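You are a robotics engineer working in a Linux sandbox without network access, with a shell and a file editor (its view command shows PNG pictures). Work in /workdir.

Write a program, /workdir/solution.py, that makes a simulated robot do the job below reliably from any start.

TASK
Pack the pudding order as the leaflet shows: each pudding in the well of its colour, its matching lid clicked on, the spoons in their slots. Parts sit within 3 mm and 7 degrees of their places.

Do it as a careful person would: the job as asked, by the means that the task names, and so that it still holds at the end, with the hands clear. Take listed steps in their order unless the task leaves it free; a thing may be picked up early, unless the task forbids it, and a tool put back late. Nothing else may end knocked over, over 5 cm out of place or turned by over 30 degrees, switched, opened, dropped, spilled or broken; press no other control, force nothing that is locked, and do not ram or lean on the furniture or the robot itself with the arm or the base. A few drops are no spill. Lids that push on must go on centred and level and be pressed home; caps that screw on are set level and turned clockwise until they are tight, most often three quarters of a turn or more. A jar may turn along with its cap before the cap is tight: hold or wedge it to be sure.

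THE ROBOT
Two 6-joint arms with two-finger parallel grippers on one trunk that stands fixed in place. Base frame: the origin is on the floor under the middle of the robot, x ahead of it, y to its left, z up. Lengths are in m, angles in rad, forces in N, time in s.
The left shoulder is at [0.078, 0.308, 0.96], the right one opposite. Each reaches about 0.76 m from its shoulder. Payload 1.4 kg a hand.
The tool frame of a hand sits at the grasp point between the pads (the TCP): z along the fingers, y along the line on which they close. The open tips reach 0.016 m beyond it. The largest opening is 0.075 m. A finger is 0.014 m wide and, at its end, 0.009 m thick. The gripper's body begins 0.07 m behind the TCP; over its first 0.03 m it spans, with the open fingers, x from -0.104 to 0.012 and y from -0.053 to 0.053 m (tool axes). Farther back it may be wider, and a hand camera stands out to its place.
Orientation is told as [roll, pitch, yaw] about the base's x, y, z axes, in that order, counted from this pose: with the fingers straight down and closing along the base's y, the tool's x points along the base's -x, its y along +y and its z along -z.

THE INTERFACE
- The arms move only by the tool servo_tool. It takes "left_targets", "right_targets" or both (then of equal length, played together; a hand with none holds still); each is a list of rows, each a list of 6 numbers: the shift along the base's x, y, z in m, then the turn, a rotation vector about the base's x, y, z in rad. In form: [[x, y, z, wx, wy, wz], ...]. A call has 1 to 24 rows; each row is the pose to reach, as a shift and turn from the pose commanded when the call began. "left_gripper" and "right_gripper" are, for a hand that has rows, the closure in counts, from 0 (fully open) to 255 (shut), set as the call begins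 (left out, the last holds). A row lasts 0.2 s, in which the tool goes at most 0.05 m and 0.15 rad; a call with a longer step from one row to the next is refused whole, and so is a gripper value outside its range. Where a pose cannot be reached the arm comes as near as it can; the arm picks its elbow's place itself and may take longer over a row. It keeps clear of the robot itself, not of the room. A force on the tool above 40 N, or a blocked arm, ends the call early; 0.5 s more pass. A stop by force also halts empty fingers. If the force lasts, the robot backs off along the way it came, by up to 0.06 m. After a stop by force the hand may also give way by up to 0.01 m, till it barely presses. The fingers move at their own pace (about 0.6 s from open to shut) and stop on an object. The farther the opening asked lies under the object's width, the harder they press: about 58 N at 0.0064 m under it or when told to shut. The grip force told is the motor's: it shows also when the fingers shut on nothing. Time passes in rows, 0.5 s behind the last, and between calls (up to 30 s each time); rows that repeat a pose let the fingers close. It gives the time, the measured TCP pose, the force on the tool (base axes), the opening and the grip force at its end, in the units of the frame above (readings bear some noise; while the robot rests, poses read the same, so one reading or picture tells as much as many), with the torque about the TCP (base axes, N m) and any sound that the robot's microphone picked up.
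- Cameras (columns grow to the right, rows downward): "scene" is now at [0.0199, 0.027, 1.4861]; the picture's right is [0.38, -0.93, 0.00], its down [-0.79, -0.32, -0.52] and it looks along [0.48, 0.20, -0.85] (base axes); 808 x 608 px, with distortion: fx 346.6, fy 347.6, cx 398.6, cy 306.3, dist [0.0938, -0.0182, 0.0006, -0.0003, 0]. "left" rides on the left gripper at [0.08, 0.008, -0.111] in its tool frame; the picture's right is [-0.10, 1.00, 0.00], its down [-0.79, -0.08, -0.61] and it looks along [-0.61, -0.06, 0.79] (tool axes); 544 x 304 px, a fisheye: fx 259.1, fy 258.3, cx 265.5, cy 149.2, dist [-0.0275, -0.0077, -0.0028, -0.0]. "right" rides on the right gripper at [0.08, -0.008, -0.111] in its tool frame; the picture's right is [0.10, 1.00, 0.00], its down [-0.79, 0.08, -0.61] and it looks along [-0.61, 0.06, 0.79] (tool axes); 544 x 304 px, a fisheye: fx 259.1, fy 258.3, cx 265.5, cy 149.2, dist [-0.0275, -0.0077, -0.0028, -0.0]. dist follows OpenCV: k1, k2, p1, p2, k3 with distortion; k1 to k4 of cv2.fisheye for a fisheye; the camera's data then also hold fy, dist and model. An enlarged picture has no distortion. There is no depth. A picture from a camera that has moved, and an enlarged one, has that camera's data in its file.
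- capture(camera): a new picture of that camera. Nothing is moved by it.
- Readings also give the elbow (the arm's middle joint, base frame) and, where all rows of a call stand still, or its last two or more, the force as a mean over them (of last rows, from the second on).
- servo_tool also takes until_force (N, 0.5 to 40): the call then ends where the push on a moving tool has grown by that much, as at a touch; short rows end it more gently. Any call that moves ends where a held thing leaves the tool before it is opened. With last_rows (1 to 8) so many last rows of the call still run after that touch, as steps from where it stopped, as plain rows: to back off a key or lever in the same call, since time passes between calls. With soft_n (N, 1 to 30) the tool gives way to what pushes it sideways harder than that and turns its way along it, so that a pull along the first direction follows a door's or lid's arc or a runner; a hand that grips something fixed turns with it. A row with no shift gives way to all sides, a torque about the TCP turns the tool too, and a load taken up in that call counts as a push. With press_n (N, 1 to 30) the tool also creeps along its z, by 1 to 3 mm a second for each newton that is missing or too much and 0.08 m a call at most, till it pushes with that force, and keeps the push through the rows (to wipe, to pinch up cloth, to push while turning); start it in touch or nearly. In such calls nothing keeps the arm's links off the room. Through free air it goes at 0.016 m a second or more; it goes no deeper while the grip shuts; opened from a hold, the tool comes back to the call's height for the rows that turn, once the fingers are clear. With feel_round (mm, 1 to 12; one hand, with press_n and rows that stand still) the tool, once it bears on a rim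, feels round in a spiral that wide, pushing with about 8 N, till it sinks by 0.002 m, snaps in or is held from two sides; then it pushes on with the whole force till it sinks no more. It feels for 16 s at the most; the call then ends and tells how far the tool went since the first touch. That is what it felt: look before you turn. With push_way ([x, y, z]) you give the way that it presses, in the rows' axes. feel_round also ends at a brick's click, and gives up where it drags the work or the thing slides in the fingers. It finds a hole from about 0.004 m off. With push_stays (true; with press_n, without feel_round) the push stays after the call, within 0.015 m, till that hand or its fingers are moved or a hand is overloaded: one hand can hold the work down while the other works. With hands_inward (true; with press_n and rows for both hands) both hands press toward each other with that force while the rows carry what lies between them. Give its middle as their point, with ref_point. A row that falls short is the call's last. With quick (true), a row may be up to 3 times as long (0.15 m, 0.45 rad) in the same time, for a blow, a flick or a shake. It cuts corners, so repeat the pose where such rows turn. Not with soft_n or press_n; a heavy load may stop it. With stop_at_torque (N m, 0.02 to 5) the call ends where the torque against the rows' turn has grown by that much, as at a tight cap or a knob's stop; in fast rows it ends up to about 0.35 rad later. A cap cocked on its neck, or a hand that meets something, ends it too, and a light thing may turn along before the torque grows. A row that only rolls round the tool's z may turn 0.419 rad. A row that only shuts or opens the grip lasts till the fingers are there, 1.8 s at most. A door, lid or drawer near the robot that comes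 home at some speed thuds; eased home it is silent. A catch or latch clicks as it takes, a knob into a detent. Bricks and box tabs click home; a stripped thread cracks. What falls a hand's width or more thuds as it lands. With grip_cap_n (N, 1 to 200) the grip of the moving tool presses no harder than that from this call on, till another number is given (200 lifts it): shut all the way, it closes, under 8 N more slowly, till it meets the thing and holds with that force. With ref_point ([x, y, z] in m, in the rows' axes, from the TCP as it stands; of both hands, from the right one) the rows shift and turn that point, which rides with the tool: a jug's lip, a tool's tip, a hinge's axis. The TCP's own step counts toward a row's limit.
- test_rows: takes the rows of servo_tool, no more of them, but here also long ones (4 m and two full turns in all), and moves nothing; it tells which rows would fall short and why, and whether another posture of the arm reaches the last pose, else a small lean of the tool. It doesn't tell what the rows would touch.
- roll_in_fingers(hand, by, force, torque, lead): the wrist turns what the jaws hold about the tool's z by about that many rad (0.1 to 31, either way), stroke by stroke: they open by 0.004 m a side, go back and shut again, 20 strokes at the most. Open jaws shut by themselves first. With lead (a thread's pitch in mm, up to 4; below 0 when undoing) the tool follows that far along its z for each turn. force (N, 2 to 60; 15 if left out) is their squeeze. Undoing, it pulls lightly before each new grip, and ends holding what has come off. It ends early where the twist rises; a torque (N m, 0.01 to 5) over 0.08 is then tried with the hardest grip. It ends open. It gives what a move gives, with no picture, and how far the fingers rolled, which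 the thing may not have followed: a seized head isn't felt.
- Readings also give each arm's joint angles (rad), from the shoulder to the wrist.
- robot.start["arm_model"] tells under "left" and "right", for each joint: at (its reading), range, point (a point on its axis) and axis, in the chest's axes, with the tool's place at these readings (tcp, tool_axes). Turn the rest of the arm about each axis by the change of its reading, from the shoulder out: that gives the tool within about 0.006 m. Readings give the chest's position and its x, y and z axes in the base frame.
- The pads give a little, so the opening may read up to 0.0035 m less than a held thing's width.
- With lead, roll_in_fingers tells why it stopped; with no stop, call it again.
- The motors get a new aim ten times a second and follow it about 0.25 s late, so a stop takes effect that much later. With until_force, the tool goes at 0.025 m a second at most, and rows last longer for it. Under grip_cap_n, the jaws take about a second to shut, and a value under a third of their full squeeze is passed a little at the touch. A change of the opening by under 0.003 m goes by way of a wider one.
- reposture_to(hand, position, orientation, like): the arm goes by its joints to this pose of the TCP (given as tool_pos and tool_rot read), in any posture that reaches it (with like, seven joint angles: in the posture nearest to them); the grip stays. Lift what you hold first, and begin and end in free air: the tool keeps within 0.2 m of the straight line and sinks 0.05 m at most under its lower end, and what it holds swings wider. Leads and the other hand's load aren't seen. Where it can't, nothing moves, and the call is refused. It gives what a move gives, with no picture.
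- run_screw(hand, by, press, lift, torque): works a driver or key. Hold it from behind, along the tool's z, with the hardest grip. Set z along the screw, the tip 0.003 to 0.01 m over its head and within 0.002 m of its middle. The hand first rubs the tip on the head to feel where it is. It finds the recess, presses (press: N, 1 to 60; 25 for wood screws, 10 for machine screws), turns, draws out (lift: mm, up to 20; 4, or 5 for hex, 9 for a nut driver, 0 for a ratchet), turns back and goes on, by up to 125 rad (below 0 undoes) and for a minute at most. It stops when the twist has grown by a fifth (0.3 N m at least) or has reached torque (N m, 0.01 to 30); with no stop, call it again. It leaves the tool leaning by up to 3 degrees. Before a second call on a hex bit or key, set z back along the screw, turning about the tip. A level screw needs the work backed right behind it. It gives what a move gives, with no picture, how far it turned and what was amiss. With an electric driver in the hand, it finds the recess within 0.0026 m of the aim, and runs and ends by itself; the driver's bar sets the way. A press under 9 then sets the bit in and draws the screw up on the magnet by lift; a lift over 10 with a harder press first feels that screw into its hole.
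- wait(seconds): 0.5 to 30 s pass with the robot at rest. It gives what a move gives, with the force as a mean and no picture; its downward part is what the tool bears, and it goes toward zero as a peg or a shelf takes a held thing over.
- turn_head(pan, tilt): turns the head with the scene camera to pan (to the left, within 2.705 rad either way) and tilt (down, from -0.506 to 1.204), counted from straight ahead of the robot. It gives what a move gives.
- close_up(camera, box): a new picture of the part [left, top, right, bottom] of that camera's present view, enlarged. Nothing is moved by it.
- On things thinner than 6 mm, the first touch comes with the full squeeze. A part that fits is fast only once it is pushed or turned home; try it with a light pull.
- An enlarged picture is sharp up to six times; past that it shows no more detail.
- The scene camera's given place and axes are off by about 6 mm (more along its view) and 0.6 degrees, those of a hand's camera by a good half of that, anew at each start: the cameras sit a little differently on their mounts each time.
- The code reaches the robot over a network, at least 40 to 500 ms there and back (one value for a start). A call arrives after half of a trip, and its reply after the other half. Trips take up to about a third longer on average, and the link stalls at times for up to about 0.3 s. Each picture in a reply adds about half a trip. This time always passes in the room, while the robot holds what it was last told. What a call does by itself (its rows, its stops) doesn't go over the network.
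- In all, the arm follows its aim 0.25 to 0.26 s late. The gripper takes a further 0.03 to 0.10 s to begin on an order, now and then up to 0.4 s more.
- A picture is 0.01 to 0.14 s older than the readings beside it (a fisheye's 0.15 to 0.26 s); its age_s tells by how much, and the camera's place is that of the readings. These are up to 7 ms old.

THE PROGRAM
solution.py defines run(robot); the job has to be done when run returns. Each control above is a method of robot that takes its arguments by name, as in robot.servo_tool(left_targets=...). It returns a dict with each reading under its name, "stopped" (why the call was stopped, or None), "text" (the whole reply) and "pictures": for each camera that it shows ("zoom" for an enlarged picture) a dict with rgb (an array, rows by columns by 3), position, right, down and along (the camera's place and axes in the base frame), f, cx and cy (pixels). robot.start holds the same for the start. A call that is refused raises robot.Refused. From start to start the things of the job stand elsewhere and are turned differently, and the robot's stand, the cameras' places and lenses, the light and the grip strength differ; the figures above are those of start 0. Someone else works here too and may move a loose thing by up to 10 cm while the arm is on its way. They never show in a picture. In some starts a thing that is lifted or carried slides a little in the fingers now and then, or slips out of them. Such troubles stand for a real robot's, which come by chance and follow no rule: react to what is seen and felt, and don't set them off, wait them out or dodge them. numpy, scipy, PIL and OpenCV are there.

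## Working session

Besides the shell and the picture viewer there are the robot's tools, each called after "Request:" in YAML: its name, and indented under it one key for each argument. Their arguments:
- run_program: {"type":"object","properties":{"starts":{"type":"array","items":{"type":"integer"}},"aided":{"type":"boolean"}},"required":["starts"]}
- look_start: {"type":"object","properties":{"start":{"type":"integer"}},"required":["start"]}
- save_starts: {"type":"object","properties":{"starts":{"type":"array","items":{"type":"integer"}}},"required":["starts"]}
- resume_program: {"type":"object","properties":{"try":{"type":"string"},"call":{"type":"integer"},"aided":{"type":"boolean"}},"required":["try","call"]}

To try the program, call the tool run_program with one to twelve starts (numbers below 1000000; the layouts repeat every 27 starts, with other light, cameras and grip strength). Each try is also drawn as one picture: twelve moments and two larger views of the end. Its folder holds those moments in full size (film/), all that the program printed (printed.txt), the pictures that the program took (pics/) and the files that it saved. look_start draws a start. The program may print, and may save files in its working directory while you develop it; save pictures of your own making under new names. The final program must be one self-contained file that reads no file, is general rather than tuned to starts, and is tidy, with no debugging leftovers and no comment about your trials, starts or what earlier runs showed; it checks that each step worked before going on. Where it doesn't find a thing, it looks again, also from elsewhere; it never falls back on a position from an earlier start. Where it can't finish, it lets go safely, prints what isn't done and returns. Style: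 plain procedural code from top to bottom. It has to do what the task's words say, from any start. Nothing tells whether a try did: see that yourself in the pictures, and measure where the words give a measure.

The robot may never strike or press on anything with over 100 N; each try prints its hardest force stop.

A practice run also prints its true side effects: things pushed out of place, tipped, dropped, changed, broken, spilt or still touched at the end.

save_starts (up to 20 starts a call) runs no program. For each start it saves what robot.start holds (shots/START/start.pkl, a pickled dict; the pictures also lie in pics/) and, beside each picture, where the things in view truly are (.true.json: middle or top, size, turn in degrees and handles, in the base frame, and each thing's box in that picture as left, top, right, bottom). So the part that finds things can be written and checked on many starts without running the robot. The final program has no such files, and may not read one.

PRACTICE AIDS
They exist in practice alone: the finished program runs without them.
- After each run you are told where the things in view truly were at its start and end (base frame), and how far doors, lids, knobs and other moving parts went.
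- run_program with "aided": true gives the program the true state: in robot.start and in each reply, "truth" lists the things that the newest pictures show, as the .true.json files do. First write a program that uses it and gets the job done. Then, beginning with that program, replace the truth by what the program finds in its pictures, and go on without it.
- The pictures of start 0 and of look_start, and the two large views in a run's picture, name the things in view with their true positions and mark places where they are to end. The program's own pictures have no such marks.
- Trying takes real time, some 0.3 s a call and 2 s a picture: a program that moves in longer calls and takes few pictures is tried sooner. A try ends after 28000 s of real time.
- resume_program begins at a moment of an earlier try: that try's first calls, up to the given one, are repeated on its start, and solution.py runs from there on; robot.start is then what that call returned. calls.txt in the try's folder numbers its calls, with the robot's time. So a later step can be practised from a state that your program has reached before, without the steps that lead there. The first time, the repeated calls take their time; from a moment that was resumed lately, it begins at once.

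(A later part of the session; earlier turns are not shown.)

```bash
cd /workdir; cat src/60_move.py src/50_plan.py
```

```text
# ---------------------------------------------------------------- moving

def servo(robot, world, arm, rows, opening=None, **options):
    hand = world[arm]
    if opening is not None:
        options[arm + "_gripper"] = int(round(255 * (1 - opening / FULL_OPENING)))
    reply = robot.servo_tool(**{arm + "_targets": np.asarray(rows).tolist()}, **options)
    take_readings(world, reply)
    if "snap" in (reply.get("heard") or ""):
        world["snapped"].add(hand["holds"])
    if reply["stopped"]:
        raise Setback(f"the {arm} arm was stopped: {reply['stopped']}")
    if hand["holds"] and hand["opening"] < 0.5 * hand["held width"] - 0.0003:
        raise Setback("it has slipped in the fingers")


def between(arm, start, end, shares):
    """Tool poses on a line that is straight, but for a bend round the arm's own base. The yaw goes round the way
    that the wrist allows, and apart from the tilt."""
    def yaw(tool):
        outward = tool[:3, 3] - ARM_BASE[arm]
        azimuth = np.arctan2(outward[1], outward[0])
        return azimuth + wrapped(heading(tool) - azimuth)

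    shares, swing = np.asarray(shares)[:, None], yaw(end) - yaw(start)
    twist = twist_between(start, nudged(end, np.r_[0, 0, 0, -swing * UP]))
    tools = nudged(nudged(np.tile(start, (len(shares), 1, 1)), shares * twist), shares * np.r_[0, 0, 0, swing * UP])
    tools = np.concatenate([tools, [start, end]])
    away = (tools[:, :3, 3] - ARM_BASE[arm]) * (1, 1, 0)
    room = length(away) + np.minimum(0, 0.07 + (tools[:, :3, :3] @ CAMERA_IN_TOOL * unit(away)).sum(1))
    return shifted(tools, unit(away) * np.maximum(0, min(0.19, *room[-2:]) - room)[:, None])[:-2]


def path_through(world, arm, corners, speed):
    """Poses, a row apart, on straight lines through these corners. The path slows down at each corner and
    bends toward the shoulder where the arm would be stretched."""
    path = [world["poses"]["hand", arm]]
    for corner in corners:
        dense = between(arm, path[-1], corner, np.linspace(0, 1, 9))
        steps = np.array([twist_between(*pair) for pair in zip(dense, dense[1:])])
        count = int(np.ceil(10 * max(length(steps[:, :3]).max() / (0.2 * speed), length(steps[:, 3:]).max() / 0.14)))
        ramp = np.minimum(np.arange(1, count + 2), np.arange(count + 1, 0, -1)).clip(max=max(1, count / 5))
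        path += [path[-1]] * (len(path) > 1) + list(between(arm, path[-1], corner, np.cumsum(ramp) / ramp.sum()))
    path = np.array(path)
    spare = arm_posture(arm, reading_for(world, arm, path))["spare"]
    from_ends = np.maximum(0, length(path[:, None, :3, 3] - path[[0, -1], :3, 3]) - 0.03)
    missing = (np.maximum(spare[[0, -1]], -0.001) + 0.3 * from_ends).min(1).clip(max=0.015) - spare
    path[1:] = shifted(path, 1.1 * np.maximum(0, missing)[:, None] * unit((ARM_BASE[arm] - path[:, :3, 3]) * (1, 1, 0)))[1:]
    return path


def glide(robot, world, arm, corners, opening=None, speed=0.22):
    """Go through these poses. Tells whether the arm kept up."""
    path = reading_for(world, arm, path_through(world, arm, corners, speed))
    readings = [path[0]]
    for start, end in zip(path, path[1:]):
        step = twist_between(start, end)
        count = 1 + int(max(length(step[:3]) / 0.049, length(step[3:]) / 0.148))
        readings += [nudged(start, step * (part + 1) / count) for part in range(count)]
    for first in range(0, len(readings) - 1, 21):
        rows = [twist_between(readings[first], row) for row in readings[first + 1:first + 22]]
        servo(robot, world, arm, rows, None if first else opening)
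        behind = twist_between(world[arm]["reading"], readings[first + len(rows)])
        if length(behind[:3]) > 0.03 or length(behind[3:]) > 0.15:
            return False
    return True


def route(world, arm, goal, opening):
    """Corners of a way to a pose: up, across as low as is safe, and down."""
    poses, hand = world["poses"], world[arm]
    start, spheres = poses["hand", arm], hand_spheres(opening)
    if hand["holds"]:
        spheres = np.vstack([spheres, part_spheres(hand["holds"][0], hand["grip"])])
    best = (np.inf, [goal])
    for level in np.arange(min(start[2, 3], goal[2, 3]), BOARD_Z + 0.28, 0.012):
        if level < best[0]:
            corners = [shifted(end, UP * (level - end[2, 3])) for end in (start, goal) if level > end[2, 3] + 0.005] + [goal]
            path = path_through(world, arm, corners, 0.07)
            gaps = clearance(poses, path, spheres, [hand["holds"]])
            aside = length(path[:, None, :2, 3] - path[[0, -1], :2, 3])
            wanted = np.where(path[:, 2, 3] > level - 0.006, 0.024, (gaps[[0, -1]] + 0.3 * aside).min(1).clip(max=0.024))
            cost = level + 20 * max(0, (wanted - gaps).max()) + 0.2 * max(0, strain(world, arm, path).max() - 0.9)
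            best = min(best, (cost, corners), key=lambda option: option[0])
    return best[1]


def travel(robot, world, arm, goal, opening=None):
    for _ in range(3):
        if glide(robot, world, arm, route(world, arm, goal, max(world[arm]["opening"], opening or 0)), opening):
            return
    raise Setback(f"the {arm} arm does not get there")


def park(robot, world, arm):
    """Fold the arm away to its side, out of the other's way and of the scene camera's sight."""
    azimuth = np.radians(75) * np.sign(ARM_BASE[arm][1])
    spot = pose_of(ARM_BASE[arm] + turn(UP * azimuth) @ [0.205, 0, -0.015], tool_axes(azimuth, 0.07))
    above = (world["poses"]["hand", arm] - spot)[:3, 3]
    if length(above) > 0.05:
        if above[2] > 0.015:
            glide(robot, world, arm, [shifted(world["poses"]["hand", arm], -above[2] * UP)])
        travel(robot, world, arm, spot)


def home_in(robot, world, arm, goal, within, point=(0, 0, 0)):
    """Correct the soft arm until a point of the tool frame is that near its place for the goal pose."""
    for rounds_left in range(5, -1, -1):
        tool = world["poses"]["hand", arm]
        off, twist = placed(goal, point) - placed(tool, point), twist_between(tool, goal)
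        if not rounds_left or (length(off / within) < 1 and length(twist[3:]) < 0.025):
            return off
        twist[3:] *= 0.6
        twist[:3] = 0.8 * off - np.cross(twist[3:], tool[:3, :3] @ point)
        twist /= max(1, length(twist[:3]) / 0.01, length(twist[3:]) / 0.1)
        servo(robot, world, arm, [twist, twist])


def push(robot, world, arm, way, distance, aside=0):
    """Aim that far along a way, slowly. Gives how far the tool stays behind its aim, which is what it presses with."""
    before, count = world[arm]["reading"][:3, 3], max(1, int(np.ceil(abs(distance) / 0.006)))
    servo(robot, world, arm, np.outer(np.arange(1, count + 1) / count, [*(distance * way + aside), 0, 0, 0]))
    return distance - (world[arm]["reading"][:3, 3] - before) @ way


# ---------------------------------------------------------------- reach and clearance

def strain(world, arm, tools):
    """0 for poses well within the arm's range, rising to 1 at its limits and above 1 beyond them."""
    posture = arm_posture(arm, reading_for(world, arm, tools))
    slack = np.minimum(posture["joints"] - JOINT_LOW, JOINT_HIGH - posture["joints"]).min(1)
    return np.maximum(0, np.maximum(1 - (posture["spare"] + 0.002) / 0.03, 1 - slack / 0.2))


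def hand_spheres(opening):
    """The hand as spheres in the tool frame: x, y, z, radius, and 1 for those that may skim the board."""
    plate = [(-0.005, 0.016), (-0.013, 0.008), (-0.021, 0), (-0.029, -0.008), (-0.037, -0.016), (-0.045, -0.025),
             (-0.056, -0.033), (-0.067, -0.04), (-0.085, -0.046), (-0.104, -0.052), (-0.008, -0.002),
             (-0.014, -0.017), (-0.027, -0.032)] + [(0.006, z) for z in (0.016, 0.004, -0.01, -0.025, -0.04, -0.056)]
    spheres = [(x, side * (opening / 2 + thickness), z, 0, z > -0.012)
               for x, z in plate for side in (1, -1) for thickness in (0, max(0.009, 0.007 - 0.36 * z))]
    spheres += [(x, y, -0.076, 0.015, 0) for x in (-0.09, -0.06, -0.03, -0.003) for y in (-0.04, 0, 0.04)]
    spheres += [(-0.044, 0, z, radius, 0) for z, radius in ((-0.115, 0.034), (-0.16, 0.036), (-0.21, 0.05), (-0.24, 0.05))]
    spheres += [(x, 0, -0.111, 0.012, 0) for x in (0.025, 0.05)] + [(0.078, y, -0.111, 0.016, 0) for y in (0.008, -0.008)]
    return np.array(spheres)


def part_spheres(kind, grip):
    if kind == "spoon":
        spheres = [(0, 0, z, 0.005, 0) for z in np.arange(0.005, 0.07, 0.012)] + [(0, 0, 0.081, 0.012, 0)]
    else:
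        rings = [(0.016, 0.007), (0.019, 0.03), (0.021, 0.054)] if kind == "cup" else [(0.024, 0.007)]
        spheres = [(x, y, z, 0.007, 0) for radius, z in rings for x, y in outline(radius, count=12)]
    spheres = np.array(spheres)
    return np.c_[placed(grip, spheres[:, :3]), spheres[:, 3:]]


def clearance(poses, tools, spheres, without=()):
    """For each tool pose, the least gap between these spheres and the room, counted up to 0.05."""
    points = tools[:, None, :3, 3] + spheres[:, :3] @ tools[:, :3, :3].transpose(0, 2, 1)
    height = points[..., 2] - BOARD_Z
    gaps = np.where((spheres[:, 4] > 0) & (height > 0), 0.05, height)
    if BOARD in poses:
        back = seen_from(poses[BOARD], points)[..., 0]
        gaps = np.min([gaps, LEAFLET_X + 0.3 * height - back, np.maximum(SHELF_X - back, SHELF_Z - points[..., 2])], 0)
    for name in named(poses, "deck", "base", *CARRIER, "stand", *PARTS):
        near = length(points - middle(poses, name)) < {"deck": np.inf, "base": 0.2, "plate": 0.2}.get(name[0], 0.11)
        if name not in without and near.any():
            gaps[near] = np.minimum(gaps[near], distance_to(name[0], seen_from(poses[name], points[near])))
    return np.minimum((gaps - spheres[:, 3]).min(1), 0.05)


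# ---------------------------------------------------------------- grasps
# A station is how one arm, with one grasp, works at a site.

PICK_MARGIN, PUT_MARGIN = 0.011, 0.006
REGRASP_COST, DRAWING_COST = 6, 12


@functools.cache
def grasps(kind):
    """Ways to hold a part: the tool's pose in the part's frame, the width held, a cost and the squeeze."""
    choices = []

    def add(point, yaw, degrees, width, cost, force=LIGHT_GRIP):
        tool = pose_of(point, tool_axes(yaw, np.radians(degrees)))
        choices.append({"tool": tool, "width": width, "cost": cost, "force": force})

    if kind == "cup":
        for degrees in (-30, -15, 0, 12, 22, 32, 42, 50, 58, 65):
            add([0, 0, 0.048 + 0.004 * (degrees > 45)], 0, degrees, 0.053, ((degrees - 15) / 30) ** 2, FULL_GRIP)
        for short, degrees in itertools.product((0.007, 0.013, 0.018, 0.022), (60, 65, 69, 72)):
            width = 2 * np.sqrt(0.0265 ** 2 - max(0, short - 0.016) ** 2)
            add([-short, 0, 0.054 + 0.016 * np.cos(np.radians(degrees))], 0, degrees, width, 2 + 0.01 * (1000 * short) ** 2)
    if kind == "lid":
        for degrees in (-25, -18, -10, 0, 10, 18, 25, 32, 40, 50):
            corner = tool_axes(0, np.radians(degrees)) @ [0.006 if degrees >= 0 else -0.005, 0, 0.016]
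            ahead = np.copysign(0.0055 * (1 - abs(degrees) / 50), degrees)
            add(np.array([-ahead, 0, 0.003]) - corner, 0, degrees, 0.06, ((degrees - 10) / 25) ** 2, FULL_GRIP)
    if kind == "spoon":
        for degrees in (-20, -10, 0, 10, 20, 30, 40, 50, 58, 65, 71, 77):
            short = 0.007 + 0.005 * (degrees > 70)
            point = np.array([0, 0, 0.079]) - tool_axes(np.pi / 2, np.radians(degrees)) @ [-0.001, 0, short]
            add(point, np.pi / 2, degrees, 0.003, ((degrees - 10) / 35) ** 2)
        # Holding the bowl by its edges gains reach, the more so askew; but then a firm squeeze would twist the spoon.
        for degrees, skew in itertools.product((45, 60, 70), (0, -0.08, 0.08, -0.15, 0.15)):
            point = [0, 0, 0.08] - tool_axes(skew, np.radians(degrees)) @ UP * 0.009
            add(point, skew, degrees, 0.022, 10 + 100 * skew ** 2, LIGHT_GRIP - 28 * abs(skew))
    if kind == "stand":
        for degrees, (yaw, width) in itertools.product((0, 20, 35, 45, 55), ((0, 0.0216), (np.pi / 2, 0.015))):
            add([0, 0, 0.022], yaw, degrees, width, (degrees / 45) ** 2, FULL_GRIP)
    return choices


def opening_for(grasp, margin):
    return min(FULL_OPENING, grasp["width"] + 2 * margin)


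def depth_in(holder):
    """How far a part must rise to come free of its holder."""
    return {"stand": 0.028, "slot": 0.028, "well": 0.024, "cup": 0.007}[holder[0]] if holder else 0.0


def stations(world, poses, name, site, margin):
    """The best station at a site for each arm and grasp, among the turns that the part's symmetry allows."""
    kind, found = name[0], []
    without = [name, site["holder"], ("well", name[1]) if site["holder"] else None]
    for arm in ARMS:
        if kind in ("spoon", "stand"):
            spins = [0, np.pi]
        else:
            outward = (site["pose"][:3, 3] - ARM_BASE[arm]) @ site["pose"][:3, :3]
            spins = np.arctan2(outward[1], outward[0]) + np.radians(np.arange(-180, 180, 15))
        frames = np.array([site["pose"] @ spin(angle) for angle in spins])
        for grasp in grasps(kind):
            spheres = hand_spheres(opening_for(grasp, margin))

            def rate(tools, shifts):
                tried = np.concatenate([shifted(tools, shift) for shift in shifts])
                load = strain(world, arm, tried).reshape(len(shifts), -1).max(0)
                gap = np.zeros(len(tools))
                if (load < 1).any():
                    gaps = clearance(poses, tried[np.tile(load < 1, len(shifts))], spheres, without)
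                    gap[load < 1] = gaps.reshape(len(shifts), -1).min(0)
                costs = 5 * load ** 3 + 200 * np.maximum(0, load - 0.75) ** 2 + 8 * np.maximum(0, 1 - gap / 0.016) ** 2
                return np.where(gap > 0.001, costs, np.inf)

            tools = frames @ grasp["tool"]
            joints = arm_posture(arm, tools)["joints"]
            costs = rate(tools, [0 * UP, (depth_in(site["holder"]) + 0.012) * UP])
            costs += 0.15 * joints[:, 5] ** 2 + 0.5 * joints[:, 4] ** 2
            best = {"cost": np.inf}
            for number in np.argsort(costs)[:4]:
                if costs[number] < best["cost"]:
                    back = -tools[number, :3, 2]
                    ways = np.array([UP, unit(UP + back), back])
                    extra = 0.5 * rate(tools[[number] * 3], [0.02 * ways, 0.045 * ways]) + (0, 0.05, 0.1)
                    if costs[number] + extra.min() < best["cost"]:
                        best = {"cost": costs[number] + extra.min(), "arm": arm, "grasp": grasp, "site": site,
                                "turn": spin(spins[number]), "way": ways[extra.argmin()]}
            best["cost"] += 0.5 * world["failed"].count((name, arm, id(grasp)))
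            found.append(best)
    return found


def cheapest(plans):
    return min(plans, key=lambda plan: plan["cost"], default={"cost": np.inf})


def best_transfer(name, picks, puts):
    """The cheapest arm and grasp that serve at both sites."""
    return cheapest({"cost": pick["cost"] + put["cost"] + grasp["cost"], "name": name, "pick": pick, "put": put}
                    for pick, put, grasp in zip(picks, puts, grasps(name[0]) * 2))


def pick_stations(world, poses, name):
    return stations(world, poses, name, {"pose": poses[name], "holder": world["holder"].get(name)}, PICK_MARGIN)


def vacant(world, kind):
    return [holder for holder in named(world["poses"], kind) if holder not in world["holder"].values()]


def next_spoon(world, spoons, slots):
    """The spoon and slot that come first in the cheapest order of filling these slots."""
    def scene(waiting, filled):
        poses = {name: pose for name, pose in world["poses"].items() if name not in spoons or name in waiting}
        return {**poses, **{("spoon", slot): site_in(poses, slot)["pose"] for slot in filled}}

    @functools.cache
    def picks(spoon, waiting):
        return pick_stations(world, scene(waiting, ()), spoon)

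    @functools.cache
    def puts(slot, filled):
        return stations(world, scene((), filled), ("spoon", None), site_in(world["poses"], slot), PUT_MARGIN)

    @functools.cache
    def best_order(waiting, free):
        options = [(0.0, None, None)] * (not waiting or not free)
        for spoon, slot in itertools.product(waiting, free):
            beside = tuple(other for other in waiting if length(middle(world["poses"], other) - middle(world["poses"], spoon)) < 0.2)
            first = best_transfer(spoon, picks(spoon, beside), puts(slot, tuple(other for other in slots if other not in free)))
            rest = best_order(tuple(other for other in waiting if other != spoon), tuple(other for other in free if other != slot))
            options.append((min(first["cost"], 100 + len(waiting)) + rest[0], spoon, slot))
        return min(options, key=lambda option: option[0])

    return best_order(tuple(spoons), tuple(slots))[1:]


def spare_sites(world, name):
    """Places to set a part down on the way: empty stands for a spoon, else the roomiest spots on the board."""
    poses = world["poses"]
    if name[0] == "spoon":
        return [site_in(poses, stand) for stand in vacant(world, "stand")]
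    xs, ys = (np.arange(low + 0.045, high - 0.045, 0.01) for low, high in (BOARD_X, BOARD_Y))
    spots = placed(poses[BOARD], [(x, y, 0.005) for x in xs for y in ys])
    room = np.min([distance_to(other[0], seen_from(poses[other], spots))
                   for other in named(poses, "deck", "plate", "stand", *PARTS)], 0)
    sites = []
    while room.max() > 0.045 and len(sites) < 10:
        sites.append(site_on_board(spots[room.argmax()]))
        room[length(spots - spots[room.argmax()]) < 0.07] = 0
    return sites


def loose_parts(world):
    return [name for name in named(world["poses"], "cup", "lid") if world["holder"][name] is None]


def picking_cost(world, poses, name):
    return min(pick["cost"] + grasp["cost"] for pick, grasp in zip(pick_stations(world, poses, name), grasps(name[0]) * 2))


def plan_aside(world, name, later_cost):
    """The transfer of a part to a spare site, also counting what the new state of things will cost later."""
    poses, plans = world["poses"], []
    picks = pick_stations(world, poses, name)
    for site in spare_sites(world, name):
        plan = best_transfer(name, picks, stations(world, poses, name, site, PICK_MARGIN))
        plans.append({**plan, "cost": plan["cost"] + later_cost({**poses, name: site["pose"]})})
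    return cheapest(plans)


def plan_transfer(world, name, holder):
    """The next transfer that brings a part to this holder. It may only take the part to a spare site from which
    another grasp or the other arm does better, or take a loose part out of the way."""
    poses = world["poses"]
    picks, puts = pick_stations(world, poses, name), stations(world, poses, name, site_in(poses, holder), PUT_MARGIN)
    best = best_transfer(name, picks, puts)
    for site in spare_sites(world, name) if best["cost"] > REGRASP_COST else ():
        there = stations(world, poses, name, site, PICK_MARGIN)
        first = best_transfer(name, picks, there)
        first["cost"] += REGRASP_COST + best_transfer(name, there, puts)["cost"]
        best = cheapest([best, first])
    for other in loose_parts(world) if best["cost"] > REGRASP_COST else ():
        if other != name and length(middle(poses, other) - middle(poses, name)) < 0.25:
            bar = picking_cost(world, poses, name) - REGRASP_COST
            if picking_cost(world, {key: pose for key, pose in poses.items() if key != other}, name) < bar:
                aside = plan_aside(world, other, lambda scene: picking_cost(world, scene, name))
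                return aside if aside["cost"] < bar else best
    return best


def with_board_moved(poses, motion):
    return {**poses, **{name: motion @ poses[name] for name in named(poses, "board", "stand", *CARRIER, *PARTS)}}


def plan_step(world, name, holder):
    """The next step toward packing a part. If it stands too far off, the loose board is drawn a little nearer by an
    empty stand, once; a part that would then be hard to get at is set aside first."""
    poses, direct = world["poses"], plan_transfer(world, name, holder)
    if direct["cost"] < DRAWING_COST or world["board drawn"] or not vacant(world, "stand"):
        return direct
    way = unit(min(((ARM_BASE[arm] - poses[name][:3, 3]) * (1, 1, 0) for arm in ARMS), key=length))
    after = with_board_moved(poses, pose_of(BOARD_PULL * way))
    pulls = [best_transfer(stand, pick_stations(world, poses, stand), pick_stations(world, after, stand))
             for stand in vacant(world, "stand")]
    pull = min(pulls, key=lambda plan: plan["cost"] + 12 * length(middle(poses, plan["name"]) - middle(poses, name)))
    if DRAWING_COST + pull["cost"] / 3 + plan_transfer({**world, "poses": after}, name, holder)["cost"] >= direct["cost"]:
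        return direct
    for other in loose_parts(world):
        def later_cost(scene):
            return picking_cost(world, with_board_moved(scene, pose_of(BOARD_PULL * way)), other)

        if later_cost(poses) > picking_cost(world, poses, other) + 2:
            aside = plan_aside(world, other, later_cost)
            if aside["cost"] < later_cost(poses) + 2:
                return aside
    return {**pull, "way": way}
```

```bash
cd /workdir; cat src/30_see.py src/35_arm.py
```

```text
# ---------------------------------------------------------------- pictures

def camera_pose(picture):
    return squared_up(pose_of(picture["position"], np.array([picture["right"], picture["down"], picture["along"]]).T))


def close_up(robot, world, camera, points):
    """An enlarged picture that takes in these points, as far as the camera can see them."""
    lens, name = robot.start["pictures"][camera], ("camera", camera)
    size, centre = np.array(lens["rgb"].shape[1::-1]), np.array([lens["cx"], lens["cy"]])
    local = seen_from(world["poses"][name], points)
    flat = np.clip(local[:, :2] / np.maximum(local[:, 2:], 0.01), -1.4, 1.4)

    def raw_pixels(spots):
        radius = length(spots)
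        bent = np.arctan(radius) if lens["model"] == "fisheye" else radius
        bent = bent * (1 + lens["dist"][0] * bent ** 2 + lens["dist"][1] * bent ** 4)
        return centre + lens["f"] * unit(spots) * bent[:, None]

    low, high = flat.min(0), flat.max(0)
    aim, half = (low + high) / 2, np.maximum((high - low) / 2, 0.1)
    if camera != "scene":
        # A hand's close-up is a square as wide as its box, so a wider box also sees farther up and down.
        aim[1] = np.clip(aim[1], -0.5, 0.5)
        half = np.array([max(half[0], aim[1] - low[1], high[1] - aim[1]), 0.08])
    corners = raw_pixels(aim + half * np.array([(-1, -1), (1, -1), (1, 1), (-1, 1)]))
    box = np.r_[np.clip(corners.min(0), 0, size - 24), np.clip(corners.max(0), 24, size)]
    picture = robot.close_up(camera=camera, box=box.round().astype(int).tolist())["pictures"]["zoom"]
    return {"camera": name, "given": camera_pose(picture), "f": picture["f"],
            "centre": np.array([picture["cx"], picture["cy"]]),
            "image": cv2.GaussianBlur(picture["rgb"].astype(np.float32) + 8, (0, 0), 0.8)}


def ball(centre, radius):
    return centre + radius * np.vstack([np.eye(3), -np.eye(3)])


def project(poses, view, points):
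    local = seen_from(poses[view["camera"]], points)
    return view["f"] * local[..., :2] / np.maximum(local[..., 2:], 1e-3) + view["centre"]


def in_picture(view, pixels, border=4):
    return ((pixels > border) & (pixels < np.array(view["image"].shape[1::-1]) - 1 - border)).all(-1)


def colours_at(view, pixels):
    pixels = pixels.astype(np.float32)
    return cv2.remap(view["image"], pixels[..., 0], pixels[..., 1], cv2.INTER_LINEAR, borderMode=cv2.BORDER_REPLICATE)


def unobstructed(poses, view, points, owner=None):
    """Which points no known thing hides from the camera."""
    rays = poses[view["camera"]][:3, 3] - points
    at_deck_level = points + rays * np.clip((DECK_Z - 0.002 - points[:, 2:]) / np.maximum(rays[:, 2:], 1e-3), 0, 1)
    far, rays, free = length(rays), unit(rays), distance_to("deck", at_deck_level) > 0
    for name in named(poses, *PARTS, "well", "slot", "stand", "finger"):
        if name == owner and name[0] != "well":
            continue
        offsets = middle(poses, name) - points
        radius = {"finger": 0.075, "slot": 0.021, "stand": 0.02, "well": 0.036}.get(name[0], 0.048)
        closest = np.clip((offsets * rays).sum(1), 0, far)
        near = free & (length(offsets - rays * closest[:, None]) < radius)
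        if near.any():
            steps = closest[near, None] + np.arange(-radius, radius, 0.0025)
            steps = np.clip(steps, 0.005 if name == owner else 0.001, far[near, None])
            passed = points[near, None] + steps[..., None] * rays[near, None]
            free[near] = ~blocks_view(name, seen_from(poses[name], passed)).any(1)
    return free


def visible_edges(poses, view, name):
    edges = edges_of(name)
    to_camera = seen_from(poses[name], poses[view["camera"]][:3, 3]) - edges[:, 0]
    edges = edges[((edges[:, 2] * to_camera).sum(1) > 0) & ((edges[:, 3] * to_camera).sum(1) <= 0)
                  & (np.abs((edges[:, 1] * unit(to_camera)).sum(1)) < 0.97)]
    edges = edges[in_picture(view, project(poses, view, placed(poses[name], edges[:, 0])))]
    return edges[unobstructed(poses, view, placed(poses[name], edges[:, 0]), name)]


def edges_in_picture(poses, view, name, edges):
    """The pixels of edge samples, and the unit normals that point to their left."""
    pixels = project(poses, view, placed(poses[name], edges[:, 0]))
    along = unit(project(poses, view, placed(poses[name], edges[:, 0] + 1e-4 * edges[:, 1])) - pixels)
    return pixels, along[:, ::-1] * (1, -1)


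def contrast(steps, cues):
    """How well colour steps (samples, ..., 3) speak for an edge: best if they follow the samples' cues."""
    anyway = np.where(cues.any(1), 0.35, 0.7).reshape(-1, *[1] * (steps.ndim - 2))
    return np.maximum(np.einsum("n...c,nc->n...", steps, cues), anyway * length(steps))


# ---------------------------------------------------------------- fitting
# A mover is a group of things that may be off together, by about so much along and about a frame's axes.
# A match ties edge samples of one thing to the places where one view may show them: for each sample a
# pixel, a normal, and a few offsets along that normal, each with a merit from 0 to 1.


def mover(names, frame, shift, tilt):
    return {"names": list(names), "frame": squared_up(frame), "moved": np.zeros(6),
            "sigma": np.r_[np.ones(3) * shift, np.ones(3) * tilt]}


def on_board_mover(poses, names, shift, yaw=1e-4):
    return mover(names, pose_of(middle(poses, names[0])), (shift, shift, 0.0002), (0.002, 0.002, yaw))


def nearby_edges(poses, view, name, reach):
    """Match each visible sample to the best edges that lie within that distance of it."""
    edges = visible_edges(poses, view, name)
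    if not len(edges):
        return []
    pixels, normals = edges_in_picture(poses, view, name, edges)
    scale = view["f"] / seen_from(poses[view["camera"]], placed(poses[name], edges[:, 0]))[:, 2].mean()
    grain = max(1.0, 0.0003 * scale)
    count = max(6, int(2 * reach * scale / grain)) + 2
    offsets = np.arange(-count, count + 1) / 2
    line = pixels[:, None] + grain * offsets[:, None] * normals[:, None]
    profile = sum(colours_at(view, line + slide * grain * normals[:, None, ::-1] * (1, -1)) for slide in (-1.5, 0, 1.5))
    strength = contrast(2 * (profile[:, 2:] - profile[:, :-2]) / (profile[:, 2:] + profile[:, :-2] + 60), edges[:, 4])
    before, here, after = strength[:, :-2], strength[:, 1:-1], strength[:, 2:]
    merits = np.where((here >= before) & (here > after), np.tanh(np.maximum(here - 0.012, 0) / 0.06), 0)
    offsets = offsets[2:-2] + (0.25 * (before - after) / np.minimum(before - 2 * here + after, -1e-6)).clip(-0.5, 0.5)
    best = np.arange(len(edges))[:, None], np.argsort(-merits)[:, :5]
    return [{"view": view, "name": name, "points": edges[:, 0], "pixels": pixels, "normals": normals / grain,
             "offsets": offsets[best], "merits": merits[best]}]


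def swept_edges(poses, view, names, span):
    """Match these things' edges as one pattern, which may lie up to span away across the line of sight."""
    shown = {name: visible_edges(poses, view, name) for name in names}
    stride = 1 + sum(map(len, shown.values())) // 220
    shown = {name: edges[::stride] for name, edges in shown.items() if len(edges)}
    if not shown:
        return []
    points = np.vstack([placed(poses[name], edges[:, 0]) for name, edges in shown.items()])
    cues = np.vstack([edges[:, 4] for edges in shown.values()]).astype(np.float32)

    # Look at the pattern square on, at one pixel a millimetre.
    eye = poses[view["camera"]]
    sight = unit(seen_from(eye, points)).mean(0)
    distance = np.median(length(points - eye[:3, 3]))
    aimed = turn(unit(np.cross(UP, sight)) * np.arccos(unit(sight)[2]))
    frontal = {"camera": "frontal", "f": 1000 * distance, "centre": np.zeros(2)}
    posed = {**poses, "frontal": eye @ pose_of(axes=aimed)}
    spots, normals = map(np.vstack, zip(*(edges_in_picture(posed, frontal, *item) for item in shown.items())))

    def original(pixels):
        rays = np.dstack([pixels, np.full(pixels.shape[:2], frontal["f"])]) @ aimed.T
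        return view["f"] * rays[..., :2] / np.maximum(rays[..., 2:], 1) + view["centre"]

    steps = int(1000 * span)
    spots = np.clip(spots, -400, 400)
    corner = np.floor(1.2 * spots.min(0).clip(max=0) - steps - 0.2 * np.abs(spots).max() - 2)
    size = 1.2 * spots.max(0).clip(min=0) + steps + 0.2 * np.abs(spots).max() + 3 - corner
    grid = np.dstack(np.meshgrid(np.arange(size[0]), np.arange(size[1]))) + corner
    smooth = {"image": cv2.GaussianBlur(view["image"], (0, 0), 0.5 * view["f"] / frontal["f"])}
    image = cv2.GaussianBlur(np.log(colours_at(smooth, original(grid))), (0, 0), 0.8)
    slopes = [np.lib.stride_tricks.sliding_window_view(slope, (2 * steps + 1, 2 * steps + 1), (0, 1))
              for slope in np.gradient(image, axis=(1, 0))]
    shifts = np.arange(-steps, steps + 1)
    likely = 1 - 0.2 * (shifts ** 2 + shifts[:, None] ** 2) / steps ** 2

    # A wide pattern is also tried a little turned, nearer and farther.
    extent = np.sqrt((spots ** 2).sum(1).mean())
    count = min(2, int(extent * span / distance / 3))
    variants = np.arange(-count, count + 1) * 0.2 * span / distance / max(count, 1)
    best = (-np.inf,)
    for roll, scale in itertools.product(2 * variants, 1 + variants):
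        tried = scale * spots @ turn(UP * roll)[:2, :2]
        columns, rows = np.clip(np.round(tried - corner - steps).astype(int), 0, np.array(slopes[0].shape[1::-1]) - 1).T
        across = sum(slope[rows, columns] * normal[:, None, None, None]
                     for slope, normal in zip(slopes, normals.T.astype(np.float32)))
        score = np.tanh(contrast(np.moveaxis(across, 1, -1), cues) / 0.04).mean(0) * likely
        row, column = np.unravel_index(score.argmax(), score.shape)
        best = max(best, (score.max(), (tried + (shifts[column], shifts[row])).tolist()))
    targets = np.split(original(np.array([best[1]]))[0], np.cumsum([len(edges) for edges in shown.values()]))
    return [{"view": view, "name": name, "points": edges[:, 0], "pixels": pixels, "normals": np.tile(way, (len(edges), 1)),
             "offsets": np.zeros((len(edges), 1)), "merits": np.full((len(edges), 1), 0.1)}
            for (name, edges), pixels in zip(shown.items(), targets) for way in np.eye(2)]


def misfits(poses, movers, match):
    """How far a match's samples lie from their edges, and how that changes as each mover goes by one sigma."""
    view, normals = match["view"], match["normals"]
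    points = placed(poses[match["name"]], match["points"])
    local = seen_from(poses[view["camera"]], points)
    errors = ((project(poses, view, points) - match["pixels"]) * normals).sum(1)[:, None] - match["offsets"]
    pulls = view["f"] / local[:, 2:] * np.c_[normals, -(normals * local[:, :2]).sum(1) / local[:, 2]]
    pulls = pulls @ poses[view["camera"]][:3, :3].T
    slopes = np.zeros((len(points), len(movers), 6))
    for number, one in enumerate(movers):
        if moves(one, match):
            axes, origin = one["frame"][:3, :3], one["frame"][:3, 3]
            slopes[:, number] = moves(one, match) * np.c_[pulls @ axes, np.cross(points - origin, pulls) @ axes] * one["sigma"]
    return errors, slopes.reshape(len(points), -1), match["merits"]


def moves(one, match):
    return (match["name"] in one["names"]) - (match["view"]["camera"] in one["names"])


def settle(poses, movers, matches, tolerances, tries=1):
    """Move the movers, as little as their sigmas suggest, so that the matches agree. Edges that run close
    together are easily mistaken for each other, so the best of several tries from scattered guesses counts."""
    rows = [misfits(poses, movers, match) for match in matches if any(moves(one, match) for one in movers)]
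    if not rows:
        return
    errors, slopes, merits = map(np.vstack, zip(*rows))
    moved, prior = np.concatenate([one["moved"] for one in movers]), np.eye(slopes.shape[1])
    scatter = np.linalg.cholesky(np.linalg.inv(prior / 2 + slopes.T @ slopes / len(slopes) / 36))
    steps = np.random.default_rng(0).normal(size=(tries, len(moved))) @ scatter.T * (np.arange(tries) > 0)[:, None]
    for tolerance in tolerances:
        off = errors + (steps @ slopes.T)[..., None]
        agreement = merits / (1 + (off / tolerance) ** 2) ** 2
        weights = (agreement * (agreement == agreement.max(2, keepdims=True))) / 4
        normal = prior + (slopes.T * weights.sum(2)[:, None]) @ slopes
        steps -= np.linalg.solve(normal, ((weights * off).sum(2) @ slopes + steps + moved)[..., None])[..., 0]
    best = steps[(agreement.max(2).sum(1) / 4 - ((steps + moved) ** 2).sum(1) / 2).argmax()]
    for one, step in zip(movers, best.reshape(-1, 6)):
        frame = one["frame"] @ pose_of((step * one["sigma"])[:3], turn((step * one["sigma"])[3:]))
        for name in one["names"]:
            poses[name] = frame @ inverse(one["frame"]) @ poses[name]
        one["frame"], one["moved"] = frame, one["moved"] + step


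def fit(poses, views, names, movers, sweeps=()):
    """Fit these things to the views. Each sweep (view, names, span) first finds some of them roughly.
    Gives the new poses and, for each camera and thing, how many edge samples should show and how many do."""
    def matched(reach):
        return [match for view in views for name in names for match in nearby_edges(poses, view, name, reach)]

    poses, rough = dict(poses), []
    for view, group, span in sweeps:
        rough = [match for match in rough if match["view"] is not view or match["name"] not in group]
        rough += swept_edges(poses, view, group, span)
        for _ in range(2):
            settle(poses, movers, rough, [np.inf])
    for reach, tries in ((0.007, 120), (0.0035, 40)):
        matches = matched(reach)
        for one in movers:
            settle(poses, [one], matches, (6, 4, 3, 2, 1.5, 1.5), tries)
    matches = matched(0.0012)
    for _ in range(2):
        settle(poses, movers, matches, (2, 1.5, 1.5))
    support = {(view["camera"][1], name): np.zeros(2) for view in views for name in names}
    for match in matches:
        errors, _, merits = misfits(poses, movers, match)
        support[match["view"]["camera"][1], match["name"]] += len(merits), ((np.abs(errors) < 1.2) & (merits > 0)).any(1).sum()
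    return poses, support


def backing(support, camera, names):
    """The share of these things' edge samples that a camera confirmed; small samples count for less."""
    expected, confirmed = sum((support.get((camera, name), 0) for name in names), np.zeros(2))
    return confirmed / max(expected, 0.5 * expected + 12)


# ---------------------------------------------------------------- the arms and their errors

def arm_posture(arm, tools):
    """For an array of tool poses: the joint angles, the reach that is left over, and each joint's axis and place."""
    tool_x, tool_z = tools[:, :3, 0], tools[:, :3, 2]
    wrist = tools[:, :3, 3] + tools[:, :3, :3] @ WRIST_IN_TOOL
    outward = unit((wrist - ARM_BASE[arm]) * (1, 1, 0))
    sideways = np.cross(UP, outward)

    def raised(angle):
        return np.sin(angle)[:, None] * outward + np.cos(angle)[:, None] * UP

    pitch = np.arctan2((tool_z * outward).sum(1), tool_z[:, 2]) % (2 * np.pi)
    swing = np.arcsin(np.clip((tool_z * sideways).sum(1), -1, 1))
    unrolled = raised(pitch + np.pi / 2)
    roll = np.arctan2((tool_x * np.cross(tool_z, unrolled)).sum(1), (tool_x * unrolled).sum(1))
    near_end, far_end = ARM_BASE[arm] + SHOULDER_OUT * outward, wrist - WRIST_LINK * raised(pitch)
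    span = far_end - near_end
    bend = np.arccos(np.clip((length(span) ** 2 - UPPER_ARM ** 2 - FOREARM ** 2) / (2 * UPPER_ARM * FOREARM), -1, 1))
    shoulder = (np.arctan2((span * outward).sum(1), span[:, 2])
                - np.arctan2(FOREARM * np.sin(bend), UPPER_ARM + FOREARM * np.cos(bend)))
    elbow = bend + 0.24
    return {"joints": np.c_[np.arctan2(outward[:, 1], outward[:, 0]), shoulder, elbow, pitch - shoulder - elbow, swing, roll],
            "spare": UPPER_ARM + FOREARM - length(span),
            "axes": np.stack(np.broadcast_arrays(UP, sideways, sideways, sideways, unrolled, tool_z), 1),
            "places": np.stack(np.broadcast_arrays(ARM_BASE[arm], near_end, near_end + UPPER_ARM * raised(shoulder),
                                                   far_end, wrist, wrist), 1)}


def error_modes(arm, tools):
    """Twists of the tool, each of a likely size, that come from an offset in a joint, the hand or the base.
    The position reads truest where the arm rests, so the shifts from a joint's offset count from there."""
    tools = np.concatenate([tools, [pose_of(ARM_BASE[arm] + RESTING_PLACE, POINTING_DOWN)]])
    posture = arm_posture(arm, tools)
    axes = posture["axes"] * JOINT_DOUBT[:, None]
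    shifts = np.cross(axes, tools[:, None, :3, 3] - posture["places"])
    modes = np.zeros((len(tools), 12, 6))
    modes[:, :6] = np.dstack([shifts - shifts[-1], axes])
    modes[:, 6:9, 3:] = 0.012 * tools[:, :3, :3].transpose(0, 2, 1)
    modes[:, 9:, :3] = 0.005 * np.eye(3)
    return modes[:-1]


def trust_in_last_look(hand, readings):
    apart = (length(readings[:, :3, 3] - hand["seen at"][:3, 3]) / 0.25) ** 2
    return np.exp(-apart - ((readings[:, :3, :3] - hand["seen at"][:3, :3]) ** 2).sum((1, 2)) / 3)


def reading_error(world, arm, readings):
    """The twists that lead from readings to true poses: a model fitted to all looks, plus the last one's rest."""
    hand = world[arm]
    return (np.linalg.solve(hand["normal"], hand["pull"]) @ error_modes(arm, readings)
            + trust_in_last_look(hand, readings)[:, None] * hand["rest"])


def reading_for(world, arm, tools):
    return nudged(tools, -reading_error(world, arm, tools))


def learn_error(world, arm, true_pose):
    hand = world[arm]
    error, modes = twist_between(hand["reading"], true_pose), error_modes(arm, hand["reading"][None])[0]
    weighted = modes / np.repeat([0.003, 0.008], 3) ** 2
    hand["normal"], hand["pull"] = hand["normal"] + weighted @ modes.T, hand["pull"] + weighted @ error
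    hand["rest"], hand["seen at"] = error - np.linalg.solve(hand["normal"], hand["pull"]) @ modes, hand["reading"]


def doubt(world, arm):
    """How far off the hand's estimated pose may be: a shift and a turn."""
    hand = world[arm]
    modes = error_modes(arm, hand["reading"][None])[0]
    spread = np.sqrt(np.diag(modes.T @ np.linalg.solve(hand["normal"], modes))).reshape(2, 3).max(1)
    return np.hypot(spread, np.array([0.005, 0.012]) * (1 - 0.6 * trust_in_last_look(hand, hand["reading"][None])))


def fingers(arm):
    return [("finger", (arm, side)) for side in (1, -1)]


def refresh(world):
    """Put the hands, and all that rides on them, where the readings say they truly are."""
    poses = world["poses"]
    for arm in ARMS:
        hand = world[arm]
        tool = nudged(hand["reading"], reading_error(world, arm, hand["reading"][None])[0])
        poses["hand", arm], poses["camera", arm] = tool, tool @ hand["mount"]
        for name in fingers(arm):
            poses[name] = tool @ pose_of([0, name[1][1] * max(hand["opening"], 0.003) / 2, 0])
        if hand["holds"]:
            poses[hand["holds"]] = tool @ hand["grip"]


def read_pose(reply, arm):
    axes = Rotation.from_euler("xyz", reply[arm + "_tool_rot"]).as_matrix() @ POINTING_DOWN
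    return pose_of(reply[arm + "_tool_pos"], axes)


def take_readings(world, reply):
    for arm in ARMS:
        world[arm].update(reading=read_pose(reply, arm), opening=reply[arm + "_gripper_width"])
    refresh(world)


def forget(world, name):
    """Note that a part is not where it was thought to be."""
    world["poses"].pop(name, None)
    world["holder"].pop(name, None)
    world["done"].discard(name)


def new_world(start):
    """All that is known of the room. "holder" tells what a part sits in or on."""
    world = {"poses": {("deck", "robot"): np.eye(4), ("camera", "scene"): camera_pose(start["pictures"]["scene"])},
             "holder": {}, "done": set(), "snapped": set(), "failed": [], "scene error": np.eye(4), "board drawn": False}
    for arm in ARMS:
        world["poses"]["base", arm] = pose_of(ARM_BASE[arm])
        mount = inverse(read_pose(start, arm)) @ camera_pose(start["pictures"][arm])
        world[arm] = {"given mount": mount, "mount": mount, "calibrated": False, "normal": np.eye(12),
                      "pull": np.zeros(12), "rest": np.zeros(6), "seen at": np.eye(4), "holds": None, "grip": None}
    take_readings(world, start)
    return world
```

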